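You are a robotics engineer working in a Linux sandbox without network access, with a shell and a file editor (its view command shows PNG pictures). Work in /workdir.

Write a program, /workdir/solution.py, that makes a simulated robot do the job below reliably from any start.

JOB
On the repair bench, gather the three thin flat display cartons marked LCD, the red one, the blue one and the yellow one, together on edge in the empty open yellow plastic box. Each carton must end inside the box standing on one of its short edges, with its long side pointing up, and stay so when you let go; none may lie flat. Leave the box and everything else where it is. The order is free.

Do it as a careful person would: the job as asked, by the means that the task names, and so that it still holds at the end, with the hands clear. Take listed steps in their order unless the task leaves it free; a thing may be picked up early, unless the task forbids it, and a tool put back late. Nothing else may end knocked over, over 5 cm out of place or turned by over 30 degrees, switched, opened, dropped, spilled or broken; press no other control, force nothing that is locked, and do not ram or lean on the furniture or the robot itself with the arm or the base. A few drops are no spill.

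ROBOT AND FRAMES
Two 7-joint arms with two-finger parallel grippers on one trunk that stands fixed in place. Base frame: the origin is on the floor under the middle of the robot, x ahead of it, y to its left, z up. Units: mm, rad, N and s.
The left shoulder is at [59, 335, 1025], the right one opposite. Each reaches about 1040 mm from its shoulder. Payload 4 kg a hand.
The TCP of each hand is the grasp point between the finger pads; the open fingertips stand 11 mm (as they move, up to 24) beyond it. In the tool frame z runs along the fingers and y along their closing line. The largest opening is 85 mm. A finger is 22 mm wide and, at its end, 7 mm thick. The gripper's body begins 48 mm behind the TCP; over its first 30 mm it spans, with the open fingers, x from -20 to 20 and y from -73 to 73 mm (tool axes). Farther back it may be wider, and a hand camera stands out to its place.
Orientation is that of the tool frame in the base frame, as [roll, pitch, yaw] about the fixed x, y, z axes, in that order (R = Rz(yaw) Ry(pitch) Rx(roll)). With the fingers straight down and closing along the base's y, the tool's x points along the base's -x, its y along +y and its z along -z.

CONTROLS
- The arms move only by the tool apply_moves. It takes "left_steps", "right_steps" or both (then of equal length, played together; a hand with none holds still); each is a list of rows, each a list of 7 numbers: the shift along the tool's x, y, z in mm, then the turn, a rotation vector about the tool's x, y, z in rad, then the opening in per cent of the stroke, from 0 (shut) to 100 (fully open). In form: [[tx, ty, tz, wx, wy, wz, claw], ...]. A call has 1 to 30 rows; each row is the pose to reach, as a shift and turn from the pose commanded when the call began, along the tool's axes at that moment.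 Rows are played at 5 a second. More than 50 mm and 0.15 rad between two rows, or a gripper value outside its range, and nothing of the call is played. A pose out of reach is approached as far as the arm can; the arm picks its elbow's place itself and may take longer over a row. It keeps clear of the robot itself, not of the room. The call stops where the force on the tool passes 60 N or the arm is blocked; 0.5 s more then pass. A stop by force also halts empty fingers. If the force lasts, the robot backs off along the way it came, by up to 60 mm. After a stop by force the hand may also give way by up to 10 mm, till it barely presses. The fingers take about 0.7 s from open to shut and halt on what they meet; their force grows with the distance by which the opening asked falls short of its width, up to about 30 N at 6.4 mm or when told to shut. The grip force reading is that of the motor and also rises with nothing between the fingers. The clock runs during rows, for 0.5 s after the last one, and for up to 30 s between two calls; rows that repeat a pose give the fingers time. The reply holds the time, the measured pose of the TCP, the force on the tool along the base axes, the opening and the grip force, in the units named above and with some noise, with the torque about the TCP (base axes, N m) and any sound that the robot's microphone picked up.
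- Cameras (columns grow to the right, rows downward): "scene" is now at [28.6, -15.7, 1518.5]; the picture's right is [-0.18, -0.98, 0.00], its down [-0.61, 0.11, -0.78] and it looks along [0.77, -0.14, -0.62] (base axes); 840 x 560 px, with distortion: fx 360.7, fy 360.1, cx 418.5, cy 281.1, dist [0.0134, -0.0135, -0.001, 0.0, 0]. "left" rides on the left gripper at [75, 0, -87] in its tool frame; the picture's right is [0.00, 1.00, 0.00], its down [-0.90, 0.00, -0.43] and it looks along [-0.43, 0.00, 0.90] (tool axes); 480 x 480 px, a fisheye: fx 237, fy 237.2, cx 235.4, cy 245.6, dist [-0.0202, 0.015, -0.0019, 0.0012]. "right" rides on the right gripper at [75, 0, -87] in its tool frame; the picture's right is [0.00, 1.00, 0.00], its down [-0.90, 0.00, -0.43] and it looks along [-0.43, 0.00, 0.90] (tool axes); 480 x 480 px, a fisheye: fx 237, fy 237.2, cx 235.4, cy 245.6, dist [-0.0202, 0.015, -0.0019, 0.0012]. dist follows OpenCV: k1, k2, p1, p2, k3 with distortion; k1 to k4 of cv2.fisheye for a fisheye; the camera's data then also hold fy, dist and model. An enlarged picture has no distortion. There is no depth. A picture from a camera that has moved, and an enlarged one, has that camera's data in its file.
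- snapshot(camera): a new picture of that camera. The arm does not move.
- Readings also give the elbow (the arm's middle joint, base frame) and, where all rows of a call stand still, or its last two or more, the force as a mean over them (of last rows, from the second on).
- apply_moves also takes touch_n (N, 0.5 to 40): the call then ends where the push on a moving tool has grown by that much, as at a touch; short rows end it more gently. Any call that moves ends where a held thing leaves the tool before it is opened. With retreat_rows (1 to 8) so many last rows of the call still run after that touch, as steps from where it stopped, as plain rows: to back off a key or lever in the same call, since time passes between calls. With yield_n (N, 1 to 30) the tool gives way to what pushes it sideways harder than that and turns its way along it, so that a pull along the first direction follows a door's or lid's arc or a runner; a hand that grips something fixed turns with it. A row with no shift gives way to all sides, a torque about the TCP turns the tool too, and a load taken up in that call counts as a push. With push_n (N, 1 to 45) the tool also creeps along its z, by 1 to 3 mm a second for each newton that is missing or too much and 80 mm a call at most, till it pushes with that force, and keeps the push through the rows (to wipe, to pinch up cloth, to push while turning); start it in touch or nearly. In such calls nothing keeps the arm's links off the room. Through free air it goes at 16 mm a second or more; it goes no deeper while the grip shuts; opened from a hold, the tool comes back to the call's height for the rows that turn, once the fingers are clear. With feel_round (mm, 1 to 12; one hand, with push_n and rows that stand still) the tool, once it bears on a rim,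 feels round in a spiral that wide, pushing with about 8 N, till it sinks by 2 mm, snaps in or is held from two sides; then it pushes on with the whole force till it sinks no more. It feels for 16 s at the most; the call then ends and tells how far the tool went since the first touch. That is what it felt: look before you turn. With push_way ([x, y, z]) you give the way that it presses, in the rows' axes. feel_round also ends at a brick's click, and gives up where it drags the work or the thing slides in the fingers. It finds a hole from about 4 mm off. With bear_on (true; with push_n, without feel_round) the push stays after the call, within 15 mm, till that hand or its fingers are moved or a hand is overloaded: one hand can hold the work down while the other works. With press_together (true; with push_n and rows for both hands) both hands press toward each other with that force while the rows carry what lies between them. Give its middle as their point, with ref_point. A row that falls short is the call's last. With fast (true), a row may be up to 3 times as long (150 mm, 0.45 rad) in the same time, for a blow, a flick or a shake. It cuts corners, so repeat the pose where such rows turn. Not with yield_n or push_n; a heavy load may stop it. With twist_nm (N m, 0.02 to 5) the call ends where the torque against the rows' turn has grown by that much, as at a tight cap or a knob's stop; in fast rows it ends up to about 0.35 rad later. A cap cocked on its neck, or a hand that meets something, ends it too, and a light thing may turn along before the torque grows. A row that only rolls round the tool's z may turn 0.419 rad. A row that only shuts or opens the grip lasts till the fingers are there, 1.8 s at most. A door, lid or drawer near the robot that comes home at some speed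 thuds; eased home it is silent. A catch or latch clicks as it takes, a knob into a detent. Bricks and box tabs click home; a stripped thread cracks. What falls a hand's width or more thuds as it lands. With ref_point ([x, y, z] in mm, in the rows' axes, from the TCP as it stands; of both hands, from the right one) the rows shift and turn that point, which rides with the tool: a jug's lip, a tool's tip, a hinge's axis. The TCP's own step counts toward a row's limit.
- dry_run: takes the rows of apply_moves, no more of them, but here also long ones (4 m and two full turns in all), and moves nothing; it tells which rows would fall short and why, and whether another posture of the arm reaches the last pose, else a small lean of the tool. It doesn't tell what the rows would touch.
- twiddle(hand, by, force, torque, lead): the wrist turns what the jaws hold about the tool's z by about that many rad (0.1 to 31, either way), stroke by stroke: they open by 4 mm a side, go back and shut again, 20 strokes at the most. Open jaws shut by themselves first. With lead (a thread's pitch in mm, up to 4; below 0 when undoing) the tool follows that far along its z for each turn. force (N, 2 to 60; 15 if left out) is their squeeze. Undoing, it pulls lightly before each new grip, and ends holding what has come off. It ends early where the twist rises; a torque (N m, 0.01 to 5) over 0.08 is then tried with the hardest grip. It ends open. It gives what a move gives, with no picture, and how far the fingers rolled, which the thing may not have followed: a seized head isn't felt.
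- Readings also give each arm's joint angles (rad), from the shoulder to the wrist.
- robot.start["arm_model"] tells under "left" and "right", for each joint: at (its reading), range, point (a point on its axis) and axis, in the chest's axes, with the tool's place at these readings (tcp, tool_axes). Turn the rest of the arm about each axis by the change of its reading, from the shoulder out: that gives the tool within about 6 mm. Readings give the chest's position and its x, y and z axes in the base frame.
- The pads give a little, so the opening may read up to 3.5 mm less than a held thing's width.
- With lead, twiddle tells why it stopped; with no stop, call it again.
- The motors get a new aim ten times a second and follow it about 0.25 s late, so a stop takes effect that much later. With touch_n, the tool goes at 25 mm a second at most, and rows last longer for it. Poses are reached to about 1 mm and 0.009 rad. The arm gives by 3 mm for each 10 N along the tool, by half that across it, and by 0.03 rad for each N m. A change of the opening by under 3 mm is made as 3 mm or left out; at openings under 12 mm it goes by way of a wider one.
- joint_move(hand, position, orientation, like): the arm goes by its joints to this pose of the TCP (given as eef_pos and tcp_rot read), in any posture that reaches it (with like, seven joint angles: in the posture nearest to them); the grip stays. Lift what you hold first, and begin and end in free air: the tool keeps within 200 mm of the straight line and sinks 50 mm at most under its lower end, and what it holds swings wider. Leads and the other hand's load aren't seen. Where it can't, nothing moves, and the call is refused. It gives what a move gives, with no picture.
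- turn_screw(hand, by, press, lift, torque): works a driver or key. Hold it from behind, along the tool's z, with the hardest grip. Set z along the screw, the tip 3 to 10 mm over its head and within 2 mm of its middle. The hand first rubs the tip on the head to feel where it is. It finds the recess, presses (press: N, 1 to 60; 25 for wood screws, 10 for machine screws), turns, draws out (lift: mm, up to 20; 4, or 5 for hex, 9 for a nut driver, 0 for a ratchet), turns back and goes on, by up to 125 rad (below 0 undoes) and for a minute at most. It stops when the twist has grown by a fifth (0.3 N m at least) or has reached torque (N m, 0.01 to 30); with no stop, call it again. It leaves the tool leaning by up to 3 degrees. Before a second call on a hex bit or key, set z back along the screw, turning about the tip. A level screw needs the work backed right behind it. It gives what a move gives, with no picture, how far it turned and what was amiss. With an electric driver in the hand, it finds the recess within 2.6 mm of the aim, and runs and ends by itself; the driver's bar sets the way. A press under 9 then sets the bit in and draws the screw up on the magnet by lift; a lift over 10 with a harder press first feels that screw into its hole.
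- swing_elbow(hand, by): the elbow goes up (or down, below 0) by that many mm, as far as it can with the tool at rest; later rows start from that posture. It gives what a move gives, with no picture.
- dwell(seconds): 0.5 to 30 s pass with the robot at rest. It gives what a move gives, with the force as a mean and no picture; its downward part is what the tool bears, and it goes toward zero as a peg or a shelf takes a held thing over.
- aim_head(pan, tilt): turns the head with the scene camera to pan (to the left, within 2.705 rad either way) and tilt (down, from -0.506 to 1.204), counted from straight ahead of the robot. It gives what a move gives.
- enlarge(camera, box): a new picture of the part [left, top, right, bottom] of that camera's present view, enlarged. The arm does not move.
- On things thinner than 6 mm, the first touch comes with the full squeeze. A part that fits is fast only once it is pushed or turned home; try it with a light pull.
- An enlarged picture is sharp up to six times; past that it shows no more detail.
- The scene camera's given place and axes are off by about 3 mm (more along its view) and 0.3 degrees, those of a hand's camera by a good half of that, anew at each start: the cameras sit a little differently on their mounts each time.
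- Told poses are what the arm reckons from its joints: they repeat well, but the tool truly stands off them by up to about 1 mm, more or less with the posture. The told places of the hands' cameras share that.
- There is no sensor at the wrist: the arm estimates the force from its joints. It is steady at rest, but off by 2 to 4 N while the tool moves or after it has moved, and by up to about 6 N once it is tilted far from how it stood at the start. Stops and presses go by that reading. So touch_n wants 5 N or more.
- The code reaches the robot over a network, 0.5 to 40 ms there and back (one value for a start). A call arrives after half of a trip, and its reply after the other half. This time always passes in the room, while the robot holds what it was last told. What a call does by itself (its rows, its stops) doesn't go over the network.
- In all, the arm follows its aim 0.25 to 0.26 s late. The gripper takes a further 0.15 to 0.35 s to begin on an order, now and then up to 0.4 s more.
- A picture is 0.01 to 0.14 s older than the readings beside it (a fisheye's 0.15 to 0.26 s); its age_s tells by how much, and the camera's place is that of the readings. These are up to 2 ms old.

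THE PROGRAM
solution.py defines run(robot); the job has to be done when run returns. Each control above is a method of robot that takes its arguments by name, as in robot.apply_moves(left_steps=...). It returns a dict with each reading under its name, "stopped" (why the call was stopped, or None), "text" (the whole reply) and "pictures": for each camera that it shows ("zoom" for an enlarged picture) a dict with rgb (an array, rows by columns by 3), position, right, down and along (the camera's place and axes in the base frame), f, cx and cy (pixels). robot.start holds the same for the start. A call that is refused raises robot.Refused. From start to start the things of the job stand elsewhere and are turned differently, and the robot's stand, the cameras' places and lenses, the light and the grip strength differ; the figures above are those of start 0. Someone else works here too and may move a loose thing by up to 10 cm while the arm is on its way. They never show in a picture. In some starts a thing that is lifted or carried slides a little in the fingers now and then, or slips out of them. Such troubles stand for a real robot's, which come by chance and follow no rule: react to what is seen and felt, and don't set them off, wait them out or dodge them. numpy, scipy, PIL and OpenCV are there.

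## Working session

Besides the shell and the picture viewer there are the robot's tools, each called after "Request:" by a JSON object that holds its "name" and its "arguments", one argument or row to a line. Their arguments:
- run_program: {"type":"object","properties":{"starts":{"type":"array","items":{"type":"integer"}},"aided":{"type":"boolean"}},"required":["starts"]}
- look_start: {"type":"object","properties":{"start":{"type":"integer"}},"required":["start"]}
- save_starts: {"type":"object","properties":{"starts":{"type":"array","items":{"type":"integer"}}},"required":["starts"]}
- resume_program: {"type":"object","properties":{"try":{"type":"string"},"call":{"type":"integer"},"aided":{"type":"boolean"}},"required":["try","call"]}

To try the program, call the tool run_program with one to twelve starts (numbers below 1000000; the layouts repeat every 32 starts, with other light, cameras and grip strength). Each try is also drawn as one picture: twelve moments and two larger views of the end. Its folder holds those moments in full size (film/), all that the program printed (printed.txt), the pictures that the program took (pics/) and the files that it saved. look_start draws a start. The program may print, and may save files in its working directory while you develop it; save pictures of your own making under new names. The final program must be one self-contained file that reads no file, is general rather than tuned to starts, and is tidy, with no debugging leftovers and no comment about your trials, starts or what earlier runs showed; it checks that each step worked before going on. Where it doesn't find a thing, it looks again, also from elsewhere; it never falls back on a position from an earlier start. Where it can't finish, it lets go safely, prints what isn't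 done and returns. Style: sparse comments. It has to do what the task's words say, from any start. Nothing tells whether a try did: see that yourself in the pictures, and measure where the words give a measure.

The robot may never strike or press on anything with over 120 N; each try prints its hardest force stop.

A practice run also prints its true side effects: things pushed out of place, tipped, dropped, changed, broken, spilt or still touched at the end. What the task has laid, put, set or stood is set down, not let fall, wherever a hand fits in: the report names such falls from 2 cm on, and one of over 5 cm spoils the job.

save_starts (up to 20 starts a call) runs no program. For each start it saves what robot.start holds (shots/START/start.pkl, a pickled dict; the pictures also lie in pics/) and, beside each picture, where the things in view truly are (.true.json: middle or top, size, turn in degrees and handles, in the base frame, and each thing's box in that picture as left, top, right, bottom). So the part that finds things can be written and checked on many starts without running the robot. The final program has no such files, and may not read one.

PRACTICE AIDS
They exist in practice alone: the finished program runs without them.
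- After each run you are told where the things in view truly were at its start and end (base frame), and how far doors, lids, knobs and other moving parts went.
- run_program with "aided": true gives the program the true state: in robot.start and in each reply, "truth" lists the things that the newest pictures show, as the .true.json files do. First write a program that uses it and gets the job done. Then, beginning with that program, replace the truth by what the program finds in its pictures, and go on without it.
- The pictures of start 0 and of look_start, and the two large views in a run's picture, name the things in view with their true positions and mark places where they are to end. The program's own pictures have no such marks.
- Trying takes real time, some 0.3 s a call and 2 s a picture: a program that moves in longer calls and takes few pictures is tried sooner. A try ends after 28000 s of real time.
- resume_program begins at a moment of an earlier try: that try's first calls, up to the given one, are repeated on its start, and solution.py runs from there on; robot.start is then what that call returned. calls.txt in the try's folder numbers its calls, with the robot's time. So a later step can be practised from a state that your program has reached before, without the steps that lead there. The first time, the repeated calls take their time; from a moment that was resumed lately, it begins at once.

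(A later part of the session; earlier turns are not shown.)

Request:
{"name": "run_program", "arguments": {
  "starts": [1,2,3,4,5,6,7,8,9,10,11,12],
  "aided": true
}}

```text
start 1: the program ran to its end; ended at 24 s after 12 calls; force stops 0; side effects: none; picture: runs/005_start1/film.png
truly, at the start (base frame, mm): display carton middle [780.0, 200.0, 812.0], turned -90.0 degrees; dead cell box top [762.0, 8.0, 804.0], turned -98.0 degrees; display carton middle [799.0, -277.0, 812.0], turned 39.0 degrees; display carton middle [839.0, 344.0, 812.0], turned 57.0 degrees; used-battery box middle [762.0, 8.0, 835.0], turned -98.0 degrees
truly, at the end (base frame, mm): display carton middle [780.0, 200.0, 812.0], turned -90.0 degrees; dead cell box top [762.0, 8.0, 804.0], turned -98.0 degrees; display carton middle [799.0, -277.0, 812.0], turned 39.0 degrees; display carton middle [839.0, 344.0, 812.0], turned 57.0 degrees; used-battery box middle [762.0, 8.0, 835.0], turned -98.0 degrees; speaker cover middle [979.0, 45.0, 809.0], turned -86.0 degrees; long tweezers middle [1039.0, -53.0, 807.0], turned -88.0 degrees; phone battery middle [1026.0, 51.0, 809.0], turned -86.0 degrees; blue back cover middle [1045.0, 150.0, 805.0], turned -93.0 degrees; new white battery middle [1000.0, -170.0, 806.0], turned -90.0 degrees; blue opened phone middle [1045.0, 50.0, 808.0], turned -86.0 degrees; brass precision screwdriver middle [1035.0, -29.0, 809.0], turned -94.0 degrees; full glue tube middle [1048.0, -105.0, 812.0], turned -90.0 degrees; work board middle [1065.0, 0.0, 802.0], turned -90.0 degrees; board brush middle [1020.0, 405.0, 807.0], turned -90.0 degrees; board cover middle [1092.0, 53.0, 809.0], turned -86.0 degrees
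truly, parts that move: tool drawer slides from 0 (shut) to 340 (open) mm: 0 at the start, 0 to 0 on the way, 0 at the end
joint_move t 6.4 stop None [] real 2.9
    [330.5, 559.6, 1100.1] [3.14, -0.598, 0.3] F [0.4, 0.1, -3.1] op 85.2 0.1 q [-0.176, -0.333, 0.606, 2.073, -0.126, 0.817, 0.567] [-72.9, 313.2, 1424.0]
joint_move t 12.5 stop None [] real 3.1
    [330.1, -559.5, 1100.5] [3.141, -0.602, -0.297] F [1.6, 1.2, 0.1] op 85.2 0.0 q [-0.176, -0.335, 0.606, 2.075, -0.127, 0.813, 0.572] [-74.1, -313.0, 1423.1]
aim_head t 13.6 stop None [] real 0.8
enlarge t None stop None ['zoom'] real 1.4
apply_moves t 16.6 stop None [] real 1.4
    [810.3, 344.0, 991.6] [-3.133, -0.438, 0.021] F [0.4, -0.8, -0.6] op 85.2 0.1 q [0.101, 0.824, 0.298, 0.888, -0.265, 1.019, 0.124] [369.1, 305.2, 1308.8]
enlarge t None stop None ['zoom'] real 0.7
apply_moves t 17.9 stop None [] real 0.6
    [749.4, 206.6, 992.7] [3.138, -0.436, -0.178] F [0.4, 0.2, -1.0] op 85.2 0.1 q [0.293, 0.684, 0.237, 1.147, -0.216, 0.895, 0.136] [317.0, 258.0, 1350.0]
enlarge t None stop None ['zoom'] real 1.2
apply_moves t 21.6 stop None [] real 1.6
    [770.6, -282.0, 992.6] [-3.14, -0.44, 0.068] F [1.1, -0.3, 0.9] op 85.2 0.0 q [0.145, 0.71, 0.169, 1.094, -0.155, 0.908, 0.096] [332.9, -296.1, 1343.0]
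enlarge t None stop None ['zoom'] real 0.9
apply_moves t 24.1 stop None [] real 1.0
    [735.7, -4.6, 982.6] [-3.138, -0.433, 0.443] F [0.8, -0.3, 0.3] op 85.2 0.0 q [0.492, 0.824, 0.117, 0.897, -0.11, 0.991, 0.051] [335.0, -188.0, 1309.9]
enlarge t None stop None ['zoom'] real 1.3

start 2: the program ran to its end; ended at 25 s after 12 calls; force stops 0; side effects: none; picture: runs/005_start2/film.png
truly, at the start (base frame, mm): display carton middle [789.0, 157.0, 812.0], turned -97.0 degrees; dead cell box top [864.0, -77.0, 804.0], turned -115.0 degrees; display carton middle [806.0, -421.0, 812.0], turned 30.0 degrees; display carton middle [856.0, 328.0, 812.0], turned 19.0 degrees
truly, at the end (base frame, mm): display carton middle [789.0, 157.0, 812.0], turned -97.0 degrees; dead cell box top [864.0, -77.0, 804.0], turned -115.0 degrees; display carton middle [806.0, -421.0, 812.0], turned 30.0 degrees; display carton middle [856.0, 328.0, 812.0], turned 19.0 degrees; used-battery box middle [864.0, -77.0, 835.0], turned -115.0 degrees; speaker cover middle [1029.0, -5.0, 809.0], turned -86.0 degrees; long tweezers middle [1089.0, -103.0, 807.0], turned -88.0 degrees; new white battery middle [1050.0, -220.0, 806.0], turned -90.0 degrees; phone battery middle [1076.0, 1.0, 809.0], turned -86.0 degrees; brass precision screwdriver middle [1085.0, -79.0, 809.0], turned -94.0 degrees; full glue tube middle [1098.0, -155.0, 812.0], turned -90.0 degrees; blue opened phone middle [1095.0, 0.0, 808.0], turned -86.0 degrees; work board middle [1115.0, -50.0, 802.0], turned -90.0 degrees; board cover middle [1142.0, 3.0, 809.0], turned -86.0 degrees; blue back cover middle [1095.0, 100.0, 805.0], turned -93.0 degrees; replacement display middle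 [1090.0, -315.0, 801.0], turned -90.0 degrees
truly, parts that move: tool drawer slides from 0 (shut) to 340 (open) mm: 0 at the start, 0 to 0 on the way, 0 at the end
joint_move t 7.3 stop None [] real 3.2
    [329.6, 560.2, 1100.1] [-3.141, -0.6, 0.3] F [2.4, 0.4, 1.6] op 85.1 0.1 q [-0.201, -0.328, 0.593, 2.073, -0.14, 0.817, 0.585] [-71.0, 310.1, 1424.2]
joint_move t 13.3 stop None [] real 3.2
    [330.1, -559.5, 1100.5] [3.14, -0.602, -0.295] F [-0.1, -2.7, 1.8] op 85.1 0.1 q [-0.183, -0.333, 0.6, 2.075, -0.127, 0.813, 0.574] [-74.0, -312.2, 1422.9]
aim_head t 14.4 stop None [] real 0.9
enlarge t None stop None ['zoom'] real 1.4
apply_moves t 17.5 stop None [] real 1.6
    [826.9, 327.3, 991.3] [3.141, -0.436, 0.0] F [1.0, -0.4, 1.3] op 85.1 0.0 q [0.096, 0.876, 0.271, 0.777, -0.251, 1.075, 0.105] [383.0, 305.0, 1293.0]
enlarge t None stop None ['zoom'] real 0.7
apply_moves t 18.9 stop None [] real 0.7
    [760.6, 165.1, 992.4] [-3.137, -0.436, -0.237] F [2.3, -0.1, 0.6] op 85.1 0.0 q [0.33, 0.733, 0.213, 1.052, -0.188, 0.935, 0.112] [328.9, 244.1, 1337.0]
enlarge t None stop None ['zoom'] real 1.1
apply_moves t 22.5 stop None [] real 1.7
    [777.2, -419.3, 993.0] [-3.14, -0.438, -0.126] F [0.3, -1.6, 0.7] op 85.1 0.0 q [0.042, 0.749, 0.37, 1.044, -0.337, 0.956, 0.19] [348.0, -324.1, 1331.0]
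enlarge t None stop None ['zoom'] real 0.8
apply_moves t 24.5 stop None [] real 0.9
    [828.4, -88.1, 980.4] [3.14, -0.518, 0.303] F [0.4, -0.9, 0.8] op 85.1 0.0 q [0.387, 0.937, 0.26, 0.723, -0.258, 0.984, 0.105] [377.2, -206.8, 1273.0]
enlarge t None stop None ['zoom'] real 1.2

start 3: the program ran to its end; ended at 25 s after 12 calls; force stops 0; side effects: none; picture: runs/005_start3/film.png
truly, at the start (base frame, mm): display carton middle [900.0, 182.0, 812.0], turned 168.0 degrees; dead cell box top [848.0, -93.0, 804.0], turned 96.0 degrees; display carton middle [775.0, -421.0, 812.0], turned 92.0 degrees; display carton middle [873.0, 415.0, 812.0], turned 105.0 degrees
truly, at the end (base frame, mm): display carton middle [900.0, 182.0, 812.0], turned 168.0 degrees; dead cell box top [848.0, -93.0, 804.0], turned 96.0 degrees; display carton middle [775.0, -421.0, 812.0], turned 92.0 degrees; display carton middle [873.0, 415.0, 812.0], turned 105.0 degrees; used-battery box middle [848.0, -93.0, 835.0], turned 96.0 degrees; speaker cover middle [1029.0, -55.0, 809.0], turned -86.0 degrees; board brush middle [1070.0, 305.0, 807.0], turned -90.0 degrees; long tweezers middle [1089.0, -153.0, 807.0], turned -88.0 degrees; phone battery middle [1076.0, -49.0, 809.0], turned -86.0 degrees; blue back cover middle [1095.0, 50.0, 805.0], turned -93.0 degrees; worn grey battery middle [1080.0, 360.0, 802.0], turned -82.0 degrees; blue opened phone middle [1095.0, -50.0, 808.0], turned -86.0 degrees; brass precision screwdriver middle [1085.0, -129.0, 809.0], turned -94.0 degrees; new white battery middle [1050.0, -270.0, 806.0], turned -90.0 degrees; iron cord middle [1157.0, 203.0, 807.0]; full glue tube middle [1098.0, -205.0, 812.0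], turned -90.0 degrees
truly, parts that move: tool drawer slides from 0 (shut) to 340 (open) mm: 0 at the start, 0 to 0 on the way, 0 at the end; multimeter dial turns from 0 (shut) to 60 (open) degrees: 0 at the start, 0 to 0 on the way, 0 at the end
joint_move t 7.3 stop None [] real 3.3
    [329.7, 560.0, 1100.4] [-3.14, -0.602, 0.302] F [1.1, 0.4, 0.8] op 85.3 0.1 q [-0.185, -0.335, 0.597, 2.077, -0.124, 0.812, 0.564] [-74.1, 312.1, 1423.0]
joint_move t 13.8 stop None [] real 3.4
    [330.1, -559.9, 1100.1] [3.14, -0.599, -0.302] F [0.7, 0.6, -2.0] op 85.3 0.1 q [-0.183, -0.332, 0.597, 2.075, -0.124, 0.813, 0.565] [-73.1, -311.9, 1423.9]
aim_head t 14.9 stop None [] real 0.8
enlarge t None stop None ['zoom'] real 1.2
apply_moves t 17.9 stop None [] real 1.4
    [836.0, 410.1, 989.5] [-3.141, -0.518, 0.105] F [0.6, 1.1, 0.0] op 85.3 0.0 q [0.04, 0.859, 0.379, 0.874, -0.375, 0.937, 0.18] [380.1, 322.9, 1298.1]
enlarge t None stop None ['zoom'] real 0.7
apply_moves t 20.3 stop None [] real 1.1
    [855.7, 190.1, 988.3] [3.14, -0.616, -0.176] F [1.3, 1.5, 1.0] op 85.3 0.1 q [0.298, 0.869, 0.326, 0.902, -0.363, 0.794, 0.19] [370.0, 241.0, 1295.2]
enlarge t None stop None ['zoom'] real 1.1
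apply_moves t 23.1 stop None [] real 1.4
    [745.9, -415.7, 992.1] [-3.142, -0.436, -0.128] F [1.6, 0.4, -3.4] op 85.3 0.1 q [0.045, 0.667, 0.332, 1.194, -0.288, 0.881, 0.183] [321.9, -323.9, 1354.0]
enlarge t None stop None ['zoom'] real 0.6
apply_moves t 25.1 stop None [] real 1.1
    [811.3, -103.4, 981.9] [-3.14, -0.525, 0.29] F [-1.9, 0.1, -2.7] op 85.3 0.1 q [0.384, 0.86, 0.244, 0.878, -0.248, 0.897, 0.12] [359.0, -215.0, 1298.0]
enlarge t None stop None ['zoom'] real 0.8

start 4: the program ran to its end; ended at 23 s after 12 calls; force stops 0; side effects: none; picture: runs/005_start4/film.png
truly, at the start (base frame, mm): display carton middle [862.0, 158.0, 812.0], turned 1.0 degrees; dead cell box top [844.0, -48.0, 804.0], turned -76.0 degrees; display carton middle [809.0, -324.0, 812.0], turned -155.0 degrees; display carton middle [861.0, 382.0, 812.0], turned 59.0 degrees
truly, at the end (base frame, mm): display carton middle [862.0, 158.0, 812.0], turned 1.0 degrees; dead cell box top [844.0, -48.0, 804.0], turned -76.0 degrees; display carton middle [809.0, -324.0, 812.0], turned -155.0 degrees; display carton middle [861.0, 382.0, 812.0], turned 59.0 degrees; used-battery box middle [844.0, -48.0, 835.0], turned -76.0 degrees; speaker cover middle [1029.0, -5.0, 809.0], turned -86.0 degrees; long tweezers middle [1089.0, -103.0, 807.0], turned -88.0 degrees; phone battery middle [1076.0, 1.0, 809.0], turned -86.0 degrees; blue back cover middle [1095.0, 100.0, 805.0], turned -93.0 degrees; new white battery middle [1050.0, -220.0, 806.0], turned -90.0 degrees; brass precision screwdriver middle [1085.0, -79.0, 809.0], turned -94.0 degrees; blue opened phone middle [1095.0, 0.0, 808.0], turned -86.0 degrees; full glue tube middle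 [1098.0, -155.0, 812.0], turned -90.0 degrees; work board middle [1115.0, -50.0, 802.0], turned -90.0 degrees; board brush middle [1070.0, 355.0, 807.0], turned -90.0 degrees; board cover middle [1142.0, 3.0, 809.0], turned -86.0 degrees
truly, parts that move: tool drawer slides from 0 (shut) to 340 (open) mm: 0 at the start, 0 to 0 on the way, 0 at the end; multimeter dial turns from 0 (shut) to 60 (open) degrees: 0 at the start, 0 to 0 on the way, 0 at the end
joint_move t 6.7 stop None [] real 3.0
    [329.9, 559.9, 1100.1] [-3.138, -0.601, 0.293] F [1.6, -1.2, -1.3] op 85.1 0.2 q [-0.194, -0.33, 0.595, 2.075, -0.134, 0.815, 0.583] [-71.9, 311.0, 1423.9]
joint_move t 13.0 stop None [] real 3.3
    [330.9, -560.2, 1099.6] [3.14, -0.602, -0.297] F [-0.3, -2.0, -1.3] op 85.1 0.1 q [-0.175, -0.333, 0.607, 2.077, -0.126, 0.81, 0.571] [-73.1, -313.0, 1424.0]
aim_head t 14.1 stop None [] real 0.8
enlarge t None stop None ['zoom'] real 1.4
apply_moves t 17.1 stop None [] real 1.3
    [832.4, 382.8, 991.3] [-3.14, -0.429, 0.072] F [1.5, -1.7, -0.2] op 85.1 0.0 q [0.037, 0.909, 0.333, 0.714, -0.311, 1.121, 0.119] [393.0, 322.9, 1282.3]
enlarge t None stop None ['zoom'] real 1.0
apply_moves t 18.6 stop None [] real 0.7
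    [825.5, 166.1, 990.6] [-3.142, -0.529, -0.213] F [1.3, -1.7, -0.8] op 85.1 0.1 q [0.321, 0.852, 0.291, 0.876, -0.295, 0.915, 0.147] [362.8, 235.1, 1299.9]
enlarge t None stop None ['zoom'] real 1.4
apply_moves t 21.3 stop None [] real 1.3
    [780.5, -324.5, 990.4] [3.136, -0.431, 0.003] F [-0.8, -0.7, -1.1] op 85.1 0.0 q [0.119, 0.742, 0.239, 1.044, -0.206, 0.946, 0.11] [344.1, -301.9, 1333.8]
enlarge t None stop None ['zoom'] real 1.0
apply_moves t 23.0 stop None [] real 0.8
    [807.6, -60.3, 984.0] [-3.138, -0.527, 0.347] F [-0.9, -0.4, -0.4] op 85.1 0.0 q [0.408, 0.89, 0.185, 0.806, -0.195, 0.93, 0.094] [363.0, -204.7, 1289.0]
enlarge t None stop None ['zoom'] real 0.9

start 5: the program ran to its end; ended at 23 s after 12 calls; force stops 0; side effects: none; picture: runs/005_start5/film.png
truly, at the start (base frame, mm): display carton middle [940.0, 80.0, 812.0], turned -86.0 degrees; dead cell box top [866.0, -120.0, 804.0], turned 72.0 degrees; display carton middle [923.0, -349.0, 812.0], turned 49.0 degrees; display carton middle [816.0, 321.0, 812.0], turned 149.0 degrees; used-battery box middle [866.0, -120.0, 835.0], turned 72.0 degrees
truly, at the end (base frame, mm): display carton middle [940.0, 80.0, 812.0], turned -86.0 degrees; dead cell box top [866.0, -120.0, 804.0], turned 72.0 degrees; display carton middle [923.0, -349.0, 812.0], turned 49.0 degrees; display carton middle [816.0, 321.0, 812.0], turned 149.0 degrees; used-battery box middle [866.0, -120.0, 835.0], turned 72.0 degrees; speaker cover middle [1079.0, -55.0, 809.0], turned -86.0 degrees; blue back cover middle [1145.0, 50.0, 805.0], turned -93.0 degrees; phone battery middle [1126.0, -49.0, 809.0], turned -86.0 degrees; long tweezers middle [1139.0, -153.0,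 807.0], turned -88.0 degrees; blue opened phone middle [1145.0, -50.0, 808.0], turned -86.0 degrees; new white battery middle [1100.0, -270.0, 806.0], turned -90.0 degrees; brass precision screwdriver middle [1135.0, -129.0, 809.0], turned -94.0 degrees; board brush middle [1120.0, 305.0, 807.0], turned -90.0 degrees; full glue tube middle [1148.0, -205.0, 812.0], turned -90.0 degrees; board cover middle [1192.0, -47.0, 809.0], turned -86.0 degrees; iron cord middle [1207.0, 203.0, 807.0]
truly, parts that move: tool drawer slides from 0 (shut) to 340 (open) mm: 0 at the start, 0 to 0 on the way, 0 at the end
joint_move t 5.9 stop None [] real 2.8
    [330.2, 559.6, 1099.9] [-3.141, -0.604, 0.297] F [-1.0, 1.0, -1.8] op 85.2 0.0 q [-0.171, -0.337, 0.609, 2.079, -0.124, 0.81, 0.571] [-74.9, 313.0, 1422.8]
joint_move t 12.3 stop None [] real 3.3
    [330.1, -560.4, 1100.3] [3.14, -0.604, -0.297] F [0.1, 1.8, -2.1] op 85.2 0.1 q [-0.188, -0.333, 0.6, 2.077, -0.136, 0.812, 0.586] [-73.0, -311.1, 1424.0]
aim_head t 13.5 stop None [] real 0.9
enlarge t None stop None ['zoom'] real 1.3
apply_moves t 16.3 stop None [] real 1.4
    [787.7, 323.2, 991.2] [-3.142, -0.433, -0.005] F [-0.2, 1.2, 0.1] op 85.2 0.0 q [0.115, 0.759, 0.239, 1.007, -0.215, 0.962, 0.113] [349.2, 302.0, 1329.1]
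enlarge t None stop None ['zoom'] real 0.7
apply_moves t 18.1 stop None [] real 0.9
    [889.1, 93.3, 987.6] [-3.14, -0.695, -0.281] F [0.0, -0.5, -0.5] op 85.2 0.0 q [0.337, 0.988, 0.201, 0.688, -0.23, 0.787, 0.098] [393.9, 219.0, 1255.8]
enlarge t None stop None ['zoom'] real 1.2
apply_moves t 21.3 stop None [] real 1.5
    [879.1, -350.5, 986.5] [3.14, -0.605, -0.028] F [-1.0, 2.1, -0.5] op 85.2 0.2 q [0.094, 0.915, 0.339, 0.81, -0.358, 0.85, 0.161] [394.0, -304.0, 1280.1]
enlarge t None stop None ['zoom'] real 0.9
apply_moves t 22.9 stop None [] real 0.8
    [830.0, -129.5, 981.6] [-3.14, -0.527, 0.251] F [-0.6, 0.8, -0.7] op 85.2 0.1 q [0.353, 0.897, 0.279, 0.81, -0.283, 0.934, 0.126] [371.9, -222.0, 1285.9]
enlarge t None stop None ['zoom'] real 0.7

start 6: the program ran to its end; ended at 25 s after 12 calls; force stops 0; side effects: none; picture: runs/005_start6/film.png
truly, at the start (base frame, mm): display carton middle [830.0, 150.0, 812.0], turned -90.0 degrees; dead cell box top [833.0, -51.0, 804.0], turned -153.0 degrees; display carton middle [849.0, -327.0, 812.0], turned -1.0 degrees; display carton middle [766.0, 340.0, 812.0], turned -20.0 degrees
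truly, at the end (base frame, mm): display carton middle [830.0, 150.0, 812.0], turned -90.0 degrees; dead cell box top [833.0, -51.0, 804.0], turned -153.0 degrees; display carton middle [849.0, -327.0, 812.0], turned -1.0 degrees; display carton middle [766.0, 340.0, 812.0], turned -20.0 degrees; used-battery box middle [833.0, -51.0, 835.0], turned -153.0 degrees; speaker cover middle [1029.0, -5.0, 809.0], turned -86.0 degrees; long tweezers middle [1089.0, -103.0, 807.0], turned -88.0 degrees; phone battery middle [1076.0, 1.0, 809.0], turned -86.0 degrees; new white battery middle [1050.0, -220.0, 806.0], turned -90.0 degrees; brass precision screwdriver middle [1085.0, -79.0, 809.0], turned -94.0 degrees; blue opened phone middle [1095.0, 0.0, 808.0], turned -86.0 degrees; blue back cover middle [1095.0, 100.0, 805.0], turned -93.0 degrees; full glue tube middle [1098.0, -155.0, 812.0], turned -90.0 degrees; work board middle [1115.0, -50.0, 802.0], turned -90.0 degrees; board brush middle [1070.0, 355.0, 807.0], turned -90.0 degrees; board cover middle [1142.0, 3.0, 809.0], turned -86.0 degrees
truly, parts that move: tool drawer slides from 0 (shut) to 340 (open) mm: 0 at the start, 0 to 0 on the way, 0 at the end
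joint_move t 6.1 stop None [] real 2.9
    [329.9, 560.1, 1100.4] [-3.138, -0.597, 0.3] F [-0.5, 0.0, 0.5] op 85.1 0.1 q [-0.19, -0.33, 0.593, 2.072, -0.126, 0.817, 0.569] [-72.1, 311.1, 1424.1]
joint_move t 12.3 stop None [] real 3.4
    [330.2, -559.8, 1100.0] [3.14, -0.6, -0.302] F [0.0, -0.8, 1.3] op 85.1 0.0 q [-0.18, -0.333, 0.599, 2.075, -0.12, 0.812, 0.562] [-73.2, -312.1, 1424.0]
aim_head t 13.4 stop None [] real 0.9
enlarge t None stop None ['zoom'] real 1.5
apply_moves t 16.8 stop None [] real 1.6
    [736.8, 340.1, 994.4] [3.14, -0.443, 0.016] F [0.2, 1.6, 0.4] op 85.1 0.0 q [0.106, 0.621, 0.227, 1.26, -0.201, 0.836, 0.138] [305.0, 310.0, 1366.1]
enlarge t None stop None ['zoom'] real 0.9
apply_moves t 18.5 stop None [] real 0.8
    [800.7, 156.5, 990.4] [-3.14, -0.435, -0.232] F [-0.1, -0.1, 0.8] op 85.1 0.1 q [0.304, 0.853, 0.206, 0.819, -0.192, 1.047, 0.089] [365.0, 239.8, 1299.9]
enlarge t None stop None ['zoom'] real 1.3
apply_moves t 22.2 stop None [] real 1.7
    [819.3, -327.0, 992.2] [3.138, -0.44, 0.005] F [-0.3, 0.1, 1.1] op 85.1 0.1 q [0.094, 0.846, 0.246, 0.834, -0.227, 1.04, 0.106] [375.0, -306.1, 1301.9]
enlarge t None stop None ['zoom'] real 1.4
apply_moves t 24.8 stop None [] real 1.1
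    [798.7, -64.2, 983.1] [-3.138, -0.519, 0.344] F [1.1, 0.8, -0.1] op 85.1 0.0 q [0.415, 0.866, 0.197, 0.855, -0.206, 0.916, 0.101] [356.0, -205.1, 1296.0]
enlarge t None stop None ['zoom'] real 1.3

start 7: the program ran to its end; ended at 25 s after 12 calls; force stops 0; side effects: none; picture: runs/005_start7/film.png
truly, at the start (base frame, mm): display carton middle [898.0, 178.0, 812.0], turned -81.0 degrees; dead cell box top [833.0, -60.0, 804.0], turned -82.0 degrees; display carton middle [886.0, -333.0, 812.0], turned 170.0 degrees; display carton middle [799.0, 342.0, 812.0], turned 24.0 degrees; used-battery box middle [833.0, -60.0, 835.0], turned -82.0 degrees
truly, at the end (base frame, mm): display carton middle [898.0, 178.0, 812.0], turned -81.0 degrees; dead cell box top [833.0, -60.0, 804.0], turned -82.0 degrees; display carton middle [886.0, -333.0, 812.0], turned 170.0 degrees; display carton middle [799.0, 342.0, 812.0], turned 24.0 degrees; used-battery box middle [833.0, -60.0, 835.0], turned -82.0 degrees; speaker cover middle [1029.0, -5.0, 809.0], turned -86.0 degrees; blue back cover middle [1095.0, 100.0, 805.0], turned -93.0 degrees; long tweezers middle [1089.0, -103.0, 807.0], turned -88.0 degrees; board brush middle [1070.0, 355.0, 807.0], turned -90.0 degrees; phone battery middle [1076.0, 1.0, 809.0], turned -86.0 degrees; new white battery middle [1050.0, -220.0, 806.0], turned -90.0 degrees; blue opened phone middle [1095.0, 0.0, 808.0], turned -86.0 degrees; brass precision screwdriver middle [1085.0, -79.0, 809.0], turned -94.0 degrees; iron cord middle [1157.0, 253.0, 807.0]; full glue tube middle [1098.0, -155.0, 812.0], turned -90.0 degrees; work board middle [1115.0, -50.0, 802.0], turned -90.0 degrees
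truly, parts that move: tool drawer slides from 0 (shut) to 340 (open) mm: 0 at the start, 0 to 0 on the way, 0 at the end
joint_move t 6.4 stop None [] real 3.1
    [330.0, 560.2, 1100.3] [3.14, -0.599, 0.3] F [1.5, -1.6, -1.7] op 85.3 0.0 q [-0.18, -0.332, 0.604, 2.072, -0.127, 0.819, 0.572] [-71.9, 313.1, 1424.2]
joint_move t 12.9 stop None [] real 3.6
    [330.3, -559.8, 1100.5] [-3.141, -0.597, -0.297] F [-2.6, 0.9, 0.0] op 85.3 0.1 q [-0.18, -0.33, 0.602, 2.07, -0.127, 0.82, 0.572] [-72.0, -312.0, 1424.1]
aim_head t 14.0 stop None [] real 1.0
enlarge t None stop None ['zoom'] real 1.7
apply_moves t 17.5 stop None [] real 1.9
    [769.4, 343.2, 993.1] [-3.142, -0.438, 0.02] F [-1.5, 1.4, -1.4] op 85.3 0.0 q [0.113, 0.707, 0.278, 1.107, -0.248, 0.916, 0.148] [334.0, 303.9, 1343.1]
enlarge t None stop None ['zoom'] real 0.8
apply_moves t 19.6 stop None [] real 1.1
    [862.4, 183.5, 987.5] [-3.138, -0.524, -0.178] F [-1.4, -1.0, -1.4] op 85.3 0.1 q [0.248, 0.969, 0.236, 0.632, -0.229, 1.033, 0.079] [398.0, 250.0, 1261.9]
enlarge t None stop None ['zoom'] real 1.4
apply_moves t 22.8 stop None [] real 1.6
    [850.0, -335.0, 989.3] [3.142, -0.522, -0.007] F [-3.2, -0.1, 0.8] op 85.3 0.0 q [0.098, 0.88, 0.295, 0.82, -0.295, 0.948, 0.134] [384.0, -304.0, 1291.0]
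enlarge t None stop None ['zoom'] real 1.1
apply_moves t 24.5 stop None [] real 0.9
    [798.4, -73.5, 981.8] [3.133, -0.525, 0.337] F [-2.3, 0.0, 0.4] op 85.3 0.1 q [0.422, 0.852, 0.22, 0.894, -0.213, 0.885, 0.105] [352.0, -205.1, 1301.0]
enlarge t None stop None ['zoom'] real 0.8

start 8: the program ran to its end; ended at 26 s after 12 calls; force stops 0; side effects: none; picture: runs/005_start8/film.png
truly, at the start (base frame, mm): display carton middle [806.0, 173.0, 812.0], turned -87.0 degrees; dead cell box top [834.0, -68.0, 804.0], turned -23.0 degrees; display carton middle [882.0, -401.0, 812.0], turned -128.0 degrees; display carton middle [872.0, 343.0, 812.0], turned 84.0 degrees; used-battery box middle [834.0, -68.0, 835.0], turned -23.0 degrees
truly, at the end (base frame, mm): display carton middle [806.0, 173.0, 812.0], turned -87.0 degrees; dead cell box top [834.0, -68.0, 804.0], turned -23.0 degrees; display carton middle [882.0, -401.0, 812.0], turned -128.0 degrees; display carton middle [872.0, 343.0, 812.0], turned 84.0 degrees; used-battery box middle [834.0, -68.0, 835.0], turned -23.0 degrees; speaker cover middle [1029.0, -5.0, 809.0], turned -86.0 degrees; long tweezers middle [1089.0, -103.0, 807.0], turned -88.0 degrees; phone battery middle [1076.0, 1.0, 809.0], turned -86.0 degrees; new white battery middle [1050.0, -220.0, 806.0], turned -90.0 degrees; brass precision screwdriver middle [1085.0, -79.0, 809.0], turned -94.0 degrees; blue opened phone middle [1095.0, 0.0, 808.0], turned -86.0 degrees; full glue tube middle [1098.0, -155.0, 812.0], turned -90.0 degrees; work board middle [1115.0, -50.0, 802.0], turned -90.0 degrees; blue back cover middle [1095.0, 100.0, 805.0], turned -93.0 degrees; board cover middle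 [1142.0, 3.0, 809.0], turned -86.0 degrees; board brush middle [1070.0, 355.0, 807.0], turned -90.0 degrees
truly, parts that move: tool drawer slides from 0 (shut) to 340 (open) mm: 0 at the start, 0 to 0 on the way, 0 at the end
joint_move t 9.1 stop None [] real 3.8
    [330.0, 560.1, 1100.3] [3.14, -0.597, 0.307] F [-0.1, 0.2, 0.3] op 85.2 0.0 q [-0.169, -0.335, 0.606, 2.073, -0.115, 0.817, 0.552] [-74.0, 314.2, 1422.9]
joint_move t 15.5 stop None [] real 3.4
    [330.0, -560.5, 1100.2] [-3.138, -0.604, -0.298] F [-1.3, -0.2, -0.2] op 85.2 0.0 q [-0.185, -0.332, 0.607, 2.077, -0.14, 0.813, 0.588] [-72.9, -312.1, 1424.0]
aim_head t 16.6 stop None [] real 1.1
enlarge t None stop None ['zoom'] real 1.2
apply_moves t 19.6 stop None [] real 1.4
    [843.2, 344.5, 991.5] [-3.136, -0.434, 0.017] F [0.1, 0.3, -0.9] op 85.2 0.0 q [0.063, 0.937, 0.283, 0.649, -0.262, 1.141, 0.094] [399.9, 314.1, 1273.1]
enlarge t None stop None ['zoom'] real 0.9
apply_moves t 21.0 stop None [] real 0.6
    [777.6, 179.2, 992.4] [-3.136, -0.444, -0.204] F [0.9, -0.5, -0.7] op 85.2 0.0 q [0.323, 0.768, 0.264, 0.993, -0.234, 0.96, 0.122] [339.9, 241.8, 1326.1]
enlarge t None stop None ['zoom'] real 1.0
apply_moves t 24.0 stop None [] real 1.3
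    [844.9, -398.5, 986.9] [3.133, -0.522, -0.089] F [-0.9, 0.2, 0.3] op 85.2 0.1 q [0.051, 0.88, 0.374, 0.838, -0.36, 0.946, 0.162] [386.1, -319.1, 1291.2]
enlarge t None stop None ['zoom'] real 0.9
apply_moves t 26.1 stop None [] real 1.0
    [804.3, -76.7, 986.1] [-3.136, -0.44, 0.332] F [-0.5, 0.1, -0.1] op 85.2 0.1 q [0.412, 0.944, 0.305, 0.656, -0.3, 1.127, 0.117] [376.1, -197.9, 1270.0]
enlarge t None stop None ['zoom'] real 1.4

start 9: the program ran to its end; ended at 24 s after 12 calls; force stops 0; side effects: none; picture: runs/005_start9/film.png
truly, at the start (base frame, mm): display carton middle [849.0, 116.0, 812.0], turned 100.0 degrees; dead cell box top [806.0, -60.0, 804.0], turned -2.0 degrees; display carton middle [830.0, -320.0, 812.0], turned 50.0 degrees; display carton middle [843.0, 353.0, 812.0], turned -68.0 degrees; used-battery box middle [806.0, -60.0, 835.0], turned -2.0 degrees
truly, at the end (base frame, mm): display carton middle [849.0, 116.0, 812.0], turned 100.0 degrees; dead cell box top [806.0, -60.0, 804.0], turned -2.0 degrees; display carton middle [830.0, -320.0, 812.0], turned 50.0 degrees; display carton middle [843.0, 353.0, 812.0], turned -68.0 degrees; used-battery box middle [806.0, -60.0, 835.0], turned -2.0 degrees; speaker cover middle [1029.0, -5.0, 809.0], turned -86.0 degrees; blue back cover middle [1095.0, 100.0, 805.0], turned -93.0 degrees; phone battery middle [1076.0, 1.0, 809.0], turned -86.0 degrees; long tweezers middle [1089.0, -103.0, 807.0], turned -88.0 degrees; new white battery middle [1050.0, -220.0, 806.0], turned -90.0 degrees; blue opened phone middle [1095.0, 0.0, 808.0], turned -86.0 degrees; brass precision screwdriver middle [1085.0, -79.0, 809.0], turned -94.0 degrees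; full glue tube middle [1098.0, -155.0, 812.0], turned -90.0 degrees; work board middle [1115.0, -50.0, 802.0], turned -90.0 degrees; board cover middle [1142.0, 3.0, 809.0], turned -86.0 degrees; board brush middle [1070.0, 355.0, 807.0], turned -90.0 degrees
truly, parts that move: tool drawer slides from 0 (shut) to 340 (open) mm: 0 at the start, 0 to 0 on the way, 0 at the end
joint_move t 7.0 stop None [] real 3.2
    [330.1, 559.9, 1100.2] [3.142, -0.602, 0.302] F [2.0, 1.4, 0.3] op 85.3 0.1 q [-0.199, -0.33, 0.592, 2.077, -0.14, 0.812, 0.581] [-72.2, 309.8, 1424.1]
joint_move t 13.5 stop None [] real 3.8
    [330.1, -560.4, 1099.6] [-3.138, -0.602, -0.3] F [1.9, 1.1, 1.6] op 85.3 0.1 q [-0.178, -0.332, 0.611, 2.075, -0.136, 0.813, 0.583] [-72.9, -313.0, 1424.0]
aim_head t 14.6 stop None [] real 1.0
enlarge t None stop None ['zoom'] real 1.5
apply_moves t 17.8 stop None [] real 1.6
    [813.3, 351.2, 989.7] [3.141, -0.433, 0.027] F [0.9, 1.1, 0.7] op 85.3 0.1 q [0.079, 0.838, 0.288, 0.862, -0.271, 1.037, 0.131] [373.1, 310.8, 1305.1]
enlarge t None stop None ['zoom'] real 0.8
apply_moves t 19.3 stop None [] real 0.8
    [813.7, 125.7, 989.8] [-3.136, -0.522, -0.261] F [0.8, 2.2, 1.4] op 85.3 0.1 q [0.353, 0.848, 0.222, 0.874, -0.211, 0.913, 0.096] [359.1, 226.0, 1302.0]
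enlarge t None stop None ['zoom'] real 1.3
apply_moves t 22.3 stop None [] real 1.4
    [801.3, -321.4, 990.2] [3.135, -0.431, 0.01] F [-0.3, -0.2, 1.2] op 85.3 0.1 q [0.108, 0.799, 0.23, 0.929, -0.202, 1.0, 0.101] [361.9, -303.1, 1316.9]
enlarge t None stop None ['zoom'] real 1.3
apply_moves t 24.0 stop None [] real 0.8
    [778.0, -70.8, 984.7] [3.14, -0.436, 0.349] F [1.1, -0.7, 0.2] op 85.3 0.0 q [0.408, 0.862, 0.176, 0.817, -0.166, 1.035, 0.079] [356.0, -207.9, 1298.1]
enlarge t None stop None ['zoom'] real 0.8

start 10: the program ran to its end; ended at 23 s after 12 calls; force stops 0; side effects: none; picture: runs/005_start10/film.png
truly, at the start (base frame, mm): display carton middle [870.0, 158.0, 812.0], turned -97.0 degrees; dead cell box top [803.0, -75.0, 804.0], turned -100.0 degrees; display carton middle [830.0, -366.0, 812.0], turned -12.0 degrees; display carton middle [833.0, 320.0, 812.0], turned -27.0 degrees
truly, at the end (base frame, mm): display carton middle [870.0, 158.0, 812.0], turned -97.0 degrees; dead cell box top [803.0, -75.0, 804.0], turned -100.0 degrees; display carton middle [830.0, -366.0, 812.0], turned -12.0 degrees; display carton middle [833.0, 320.0, 812.0], turned -27.0 degrees; used-battery box middle [803.0, -75.0, 835.0], turned -100.0 degrees; speaker cover middle [1029.0, -5.0, 809.0], turned -86.0 degrees; blue back cover middle [1095.0, 100.0, 805.0], turned -93.0 degrees; phone battery middle [1076.0, 1.0, 809.0], turned -86.0 degrees; long tweezers middle [1089.0, -103.0, 807.0], turned -88.0 degrees; new white battery middle [1050.0, -220.0, 806.0], turned -90.0 degrees; blue opened phone middle [1095.0, 0.0, 808.0], turned -86.0 degrees; board brush middle [1070.0, 355.0, 807.0], turned -90.0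 degrees; brass precision screwdriver middle [1085.0, -79.0, 809.0], turned -94.0 degrees; full glue tube middle [1098.0, -155.0, 812.0], turned -90.0 degrees; iron cord middle [1157.0, 253.0, 807.0]; work board middle [1115.0, -50.0, 802.0], turned -90.0 degrees
truly, parts that move: tool drawer slides from 0 (shut) to 340 (open) mm: 0 at the start, 0 to 0 on the way, 0 at the end
joint_move t 6.3 stop None [] real 2.9
    [329.4, 559.8, 1100.5] [3.138, -0.597, 0.302] F [1.3, 1.2, 1.2] op 85.1 0.0 q [-0.199, -0.328, 0.593, 2.072, -0.138, 0.822, 0.579] [-71.0, 310.0, 1424.0]
joint_move t 12.6 stop None [] real 3.1
    [329.7, -559.5, 1100.1] [-3.142, -0.599, -0.3] F [1.0, -1.4, 3.7] op 85.1 0.1 q [-0.187, -0.333, 0.599, 2.075, -0.127, 0.817, 0.571] [-73.0, -311.9, 1424.0]
aim_head t 13.7 stop None [] real 1.0
enlarge t None stop None ['zoom'] real 1.5
apply_moves t 16.7 stop None [] real 1.3
    [803.6, 321.2, 992.4] [-3.134, -0.435, -0.014] F [-0.9, 0.7, 2.0] op 85.1 0.0 q [0.115, 0.805, 0.253, 0.916, -0.223, 1.007, 0.113] [363.0, 301.2, 1316.1]
enlarge t None stop None ['zoom'] real 1.0
apply_moves t 18.2 stop None [] real 0.7
    [834.2, 165.3, 989.2] [3.14, -0.529, -0.206] F [1.3, -2.2, 2.4] op 85.1 0.0 q [0.279, 0.876, 0.199, 0.819, -0.202, 0.93, 0.093] [372.9, 245.9, 1293.0]
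enlarge t None stop None ['zoom'] real 1.4
apply_moves t 21.0 stop None [] real 1.2
    [800.9, -364.5, 992.6] [3.14, -0.433, -0.045] F [-0.8, -1.9, 0.1] op 85.1 0.1 q [0.077, 0.801, 0.305, 0.929, -0.278, 1.009, 0.143] [363.1, -312.0, 1316.0]
enlarge t None stop None ['zoom'] real 1.1
apply_moves t 22.8 stop None [] real 0.8
    [775.6, -85.6, 983.0] [3.138, -0.442, 0.334] F [-1.1, -2.4, 1.5] op 85.1 0.1 q [0.422, 0.838, 0.241, 0.881, -0.225, 0.998, 0.113] [348.2, -207.2, 1305.1]
enlarge t None stop None ['zoom'] real 0.9

start 11: the program ran to its end; ended at 25 s after 12 calls; force stops 0; side effects: none; picture: runs/005_start11/film.png
truly, at the start (base frame, mm): display carton middle [722.0, 153.0, 812.0], turned 50.0 degrees; dead cell box top [745.0, -46.0, 804.0], turned 98.0 degrees; display carton middle [842.0, -317.0, 812.0], turned 56.0 degrees; display carton middle [774.0, 408.0, 812.0], turned -139.0 degrees; used-battery box middle [745.0, -46.0, 835.0], turned 98.0 degrees
truly, at the end (base frame, mm): display carton middle [722.0, 153.0, 812.0], turned 50.0 degrees; dead cell box top [745.0, -46.0, 804.0], turned 98.0 degrees; display carton middle [842.0, -317.0, 812.0], turned 56.0 degrees; display carton middle [774.0, 408.0, 812.0], turned -139.0 degrees; used-battery box middle [745.0, -46.0, 835.0], turned 98.0 degrees; speaker cover middle [979.0, 45.0, 809.0], turned -86.0 degrees; new white battery middle [1000.0, -170.0, 806.0], turned -90.0 degrees; long tweezers middle [1039.0, -53.0, 807.0], turned -88.0 degrees; phone battery middle [1026.0, 51.0, 809.0], turned -86.0 degrees; brass precision screwdriver middle [1035.0, -29.0, 809.0], turned -94.0 degrees; full glue tube middle [1048.0, -105.0, 812.0], turned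 -90.0 degrees; blue opened phone middle [1045.0, 50.0, 808.0], turned -86.0 degrees; work board middle [1065.0, 0.0, 802.0], turned -90.0 degrees; blue back cover middle [1045.0, 150.0, 805.0], turned -93.0 degrees; replacement display middle [1040.0, -265.0, 801.0], turned -90.0 degrees; board cover middle [1092.0, 53.0, 809.0], turned -86.0 degrees
truly, parts that move: tool drawer slides from 0 (shut) to 340 (open) mm: 0 at the start, 0 to 0 on the way, 0 at the end
joint_move t 7.0 stop None [] real 3.3
    [330.0, 560.0, 1100.0] [-3.137, -0.597, 0.297] F [0.9, -0.8, 0.0] op 85.1 0.0 q [-0.195, -0.328, 0.59, 2.073, -0.131, 0.817, 0.576] [-71.0, 311.1, 1424.1]
joint_move t 13.2 stop None [] real 3.2
    [329.5, -560.4, 1100.1] [-3.138, -0.597, -0.3] F [-1.4, 1.2, -1.1] op 85.1 0.1 q [-0.182, -0.33, 0.607, 2.072, -0.134, 0.822, 0.581] [-72.1, -311.9, 1424.0]
aim_head t 14.2 stop None [] real 1.0
enlarge t None stop None ['zoom'] real 1.2
apply_moves t 16.8 stop None [] real 1.5
    [745.4, 404.1, 993.0] [-3.14, -0.433, 0.11] F [-1.4, -1.1, 1.2] op 85.1 0.1 q [0.068, 0.665, 0.34, 1.196, -0.293, 0.888, 0.187] [320.8, 318.0, 1355.0]
enlarge t None stop None ['zoom'] real 0.7
apply_moves t 18.5 stop None [] real 0.9
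    [693.0, 161.6, 993.1] [-3.141, -0.447, -0.262] F [-0.9, 0.5, 0.1] op 85.1 0.1 q [0.41, 0.571, 0.258, 1.36, -0.22, 0.787, 0.161] [272.0, 243.9, 1378.0]
enlarge t None stop None ['zoom'] real 1.0
apply_moves t 22.2 stop None [] real 1.7
    [813.7, -321.0, 992.5] [3.138, -0.436, 0.013] F [-0.5, 0.6, 0.3] op 85.1 0.0 q [0.11, 0.833, 0.257, 0.86, -0.234, 1.033, 0.112] [371.1, -300.9, 1306.8]
enlarge t None stop None ['zoom'] real 0.8
apply_moves t 24.6 stop None [] real 1.1
    [718.8, -56.4, 981.8] [3.14, -0.44, 0.391] F [-1.3, 0.8, 1.0] op 85.1 0.1 q [0.469, 0.717, 0.159, 1.112, -0.143, 0.88, 0.084] [310.0, -209.2, 1341.0]
enlarge t None stop None ['zoom'] real 1.1

start 12: the program ran to its end; ended at 27 s after 12 calls; force stops 0; side effects: none; picture: runs/005_start12/film.png
truly, at the start (base frame, mm): display carton middle [774.0, 158.0, 812.0], turned 173.0 degrees; dead cell box top [784.0, -72.0, 804.0], turned 113.0 degrees; display carton middle [745.0, -413.0, 812.0], turned 60.0 degrees; display carton middle [755.0, 361.0, 812.0], turned -138.0 degrees; used-battery box middle [784.0, -72.0, 835.0], turned 113.0 degrees
truly, at the end (base frame, mm): display carton middle [774.0, 158.0, 812.0], turned 173.0 degrees; dead cell box top [784.0, -72.0, 804.0], turned 113.0 degrees; display carton middle [745.0, -413.0, 812.0], turned 60.0 degrees; display carton middle [755.0, 361.0, 812.0], turned -138.0 degrees; used-battery box middle [784.0, -72.0, 835.0], turned 113.0 degrees; speaker cover middle [979.0, -55.0, 809.0], turned -86.0 degrees; phone battery middle [1026.0, -49.0, 809.0], turned -86.0 degrees; long tweezers middle [1039.0, -153.0, 807.0], turned -88.0 degrees; blue opened phone middle [1045.0, -50.0, 808.0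], turned -86.0 degrees; brass precision screwdriver middle [1035.0, -129.0, 809.0], turned -94.0 degrees; new white battery middle [1000.0, -270.0, 806.0], turned -90.0 degrees; work board middle [1065.0, -100.0, 802.0], turned -90.0 degrees; full glue tube middle [1048.0, -205.0, 812.0], turned -90.0 degrees; blue back cover middle [1045.0, 50.0, 805.0], turned -93.0 degrees; board brush middle [1020.0, 305.0, 807.0], turned -90.0 degrees; board cover middle [1092.0, -47.0, 809.0], turned -86.0 degrees
truly, parts that move: tool drawer slides from 0 (shut) to 340 (open) mm: 0 at the start, 0 to 0 on the way, 0 at the end
joint_move t 9.1 stop None [] real 4.1
    [330.0, 559.8, 1099.8] [-3.141, -0.597, 0.304] F [0.2, 1.1, 1.3] op 85.2 0.1 q [-0.169, -0.335, 0.604, 2.073, -0.113, 0.815, 0.552] [-74.0, 313.9, 1422.9]
joint_move t 15.2 stop None [] real 3.4
    [330.5, -559.7, 1100.0] [3.141, -0.599, -0.302] F [-1.6, 1.1, 0.9] op 85.2 0.0 q [-0.18, -0.332, 0.6, 2.075, -0.126, 0.813, 0.567] [-73.0, -311.8, 1424.1]
aim_head t 16.4 stop None [] real 1.1
enlarge t None stop None ['zoom'] real 1.7
apply_moves t 19.7 stop None [] real 1.6
    [725.0, 359.1, 993.5] [-3.14, -0.436, 0.04] F [1.0, 0.9, 0.8] op 85.2 0.0 q [0.101, 0.6, 0.262, 1.302, -0.223, 0.827, 0.159] [297.9, 310.9, 1371.1]
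enlarge t None stop None ['zoom'] real 0.8
apply_moves t 21.4 stop None [] real 0.9
    [745.4, 164.5, 991.5] [-3.142, -0.436, -0.232] F [-0.2, 0.5, 0.6] op 85.2 0.1 q [0.328, 0.695, 0.187, 1.127, -0.166, 0.897, 0.096] [316.9, 248.1, 1346.9]
enlarge t None stop None ['zoom'] real 1.6
apply_moves t 23.8 stop None [] real 1.1
    [717.2, -408.4, 991.8] [3.138, -0.435, -0.119] F [0.1, 1.0, 2.6] op 85.2 0.0 q [0.059, 0.597, 0.316, 1.319, -0.262, 0.826, 0.183] [298.0, -320.9, 1372.1]
enlarge t None stop None ['zoom'] real 0.8
apply_moves t 26.5 stop None [] real 1.2
    [755.6, -84.1, 984.8] [-3.136, -0.442, 0.344] F [-0.6, 1.4, 2.9] op 85.2 0.0 q [0.424, 0.782, 0.206, 0.983, -0.202, 0.949, 0.119] [334.1, -213.0, 1322.0]
enlarge t None stop None ['zoom'] real 1.5
```

```bash
cd /workdir/dev; cat > mont.py <<'E'
import pickle,numpy as np,cv2
rows=[]
for s in (3,5,9,11,12):
    D=pickle.load(open(f'../runs/005_start{s}/data.pkl','rb'))
    ims=[cv2.resize(d[1]['rgb'],(int(d[1]['rgb'].shape[1]*260/d[1]['rgb'].shape[0]),260),interpolation=cv2.INTER_AREA) for d in D]
    r=np.hstack(ims);rows.append(cv2.resize(r,(1540,260)))
cv2.imwrite('/tmp/a.png',np.vstack(rows)[...,::-1])
def proj(c,P):
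    d=P-c['position'];z=d@c['along'];return np.stack([c['cx']+c['f']*(d@c['right'])/z,c['cy']+c['f']*(d@c['down'])/z],-1)
for s in range(1,13):
    D=pickle.load(open(f'../runs/005_start{s}/data.pkl','rb'))
    T=[t for t in D[0][2] if t['name'] in('display carton','dead cell box')];T.sort(key=lambda t:-t.get('centre',t.get('top'))[1])
    for mode in (0,1):
        out=''
        for t,k in zip(T,(1,2,4,3)):
            c=D[k if mode else 0][1];hsv=cv2.cvtColor(c['rgb'],cv2.COLOR_RGB2HSV)
            ctr=np.array(t.get('centre',t.get('top')))+[0,0,12];g=np.mgrid[-35:36:5,-35:36:5].reshape(2,-1).T
            uv=proj(c,ctr+np.c_[g,0*g[:,0]]).astype(int);v=hsv[uv[:,1],uv[:,0]].astype(int);v[:,0]=(v[:,0]*2+30)%360-30
            out+=' %3d/%3d/%3d |'%tuple(np.median(v,0))
        print(s,mode,out)
E
python3 mont.py
```

```text
1 0   48/181/251 |   6/183/249 |  44/202/240 | 216/147/207 |
1 1   46/180/205 |   6/178/207 |  42/162/165 | 216/155/160 |
2 0   48/183/206 |   6/184/206 |  44/209/191 | 218/140/167 |
2 1   46/185/187 |   6/183/183 |  42/178/153 | 218/156/158 |
3 0   52/172/255 |   8/193/255 |  44/212/255 | 216/137/218 |
3 1   46/190/201 |   8/193/200 |  42/194/185 | 216/147/197 |
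4 0   50/178/215 |   8/186/212 |  46/206/207 | 214/147/177 |
4 1   52/173/195 |   6/179/185 |  44/170/196 | 216/148/173 |
5 0   50/175/213 |   6/186/201 |  46/205/192 | 216/164/176 |
5 1   50/174/162 |   6/186/149 |  44/185/147 | 216/160/139 |
6 0   40/201/254 |   8/208/254 |  34/228/253 | 218/ 94/146 |
6 1   50/178/182 |   6/179/165 |  46/182/183 | 214/160/181 |
7 0   48/179/245 |   8/197/232 |  44/210/231 | 214/143/179 |
7 1   48/183/217 |   8/191/176 |  44/172/179 | 214/153/169 |
8 0   48/184/218 |   8/187/216 |  46/209/205 | 216/138/182 |
8 1   48/186/180 |   6/187/173 |  42/170/178 | 216/158/170 |
9 0   48/181/156 |   6/190/149 |  44/211/147 | 216/150/126 |
9 1   44/185/193 |   6/191/171 |  40/167/181 | 216/147/161 |
10 0   48/182/230 |   8/195/223 |  44/211/218 | 214/137/182 |
10 1   46/185/206 |   8/193/203 |  40/179/201 | 214/137/160 |
11 0   52/172/225 |   6/177/223 |  48/203/210 | 216/161/192 |
11 1   48/173/169 |   6/176/187 |  44/182/185 | 216/161/183 |
12 0   48/185/210 |   8/189/203 |  44/213/193 | 216/146/170 |
12 1   46/191/164 |   8/192/175 |  42/195/168 | 214/147/139 |
```

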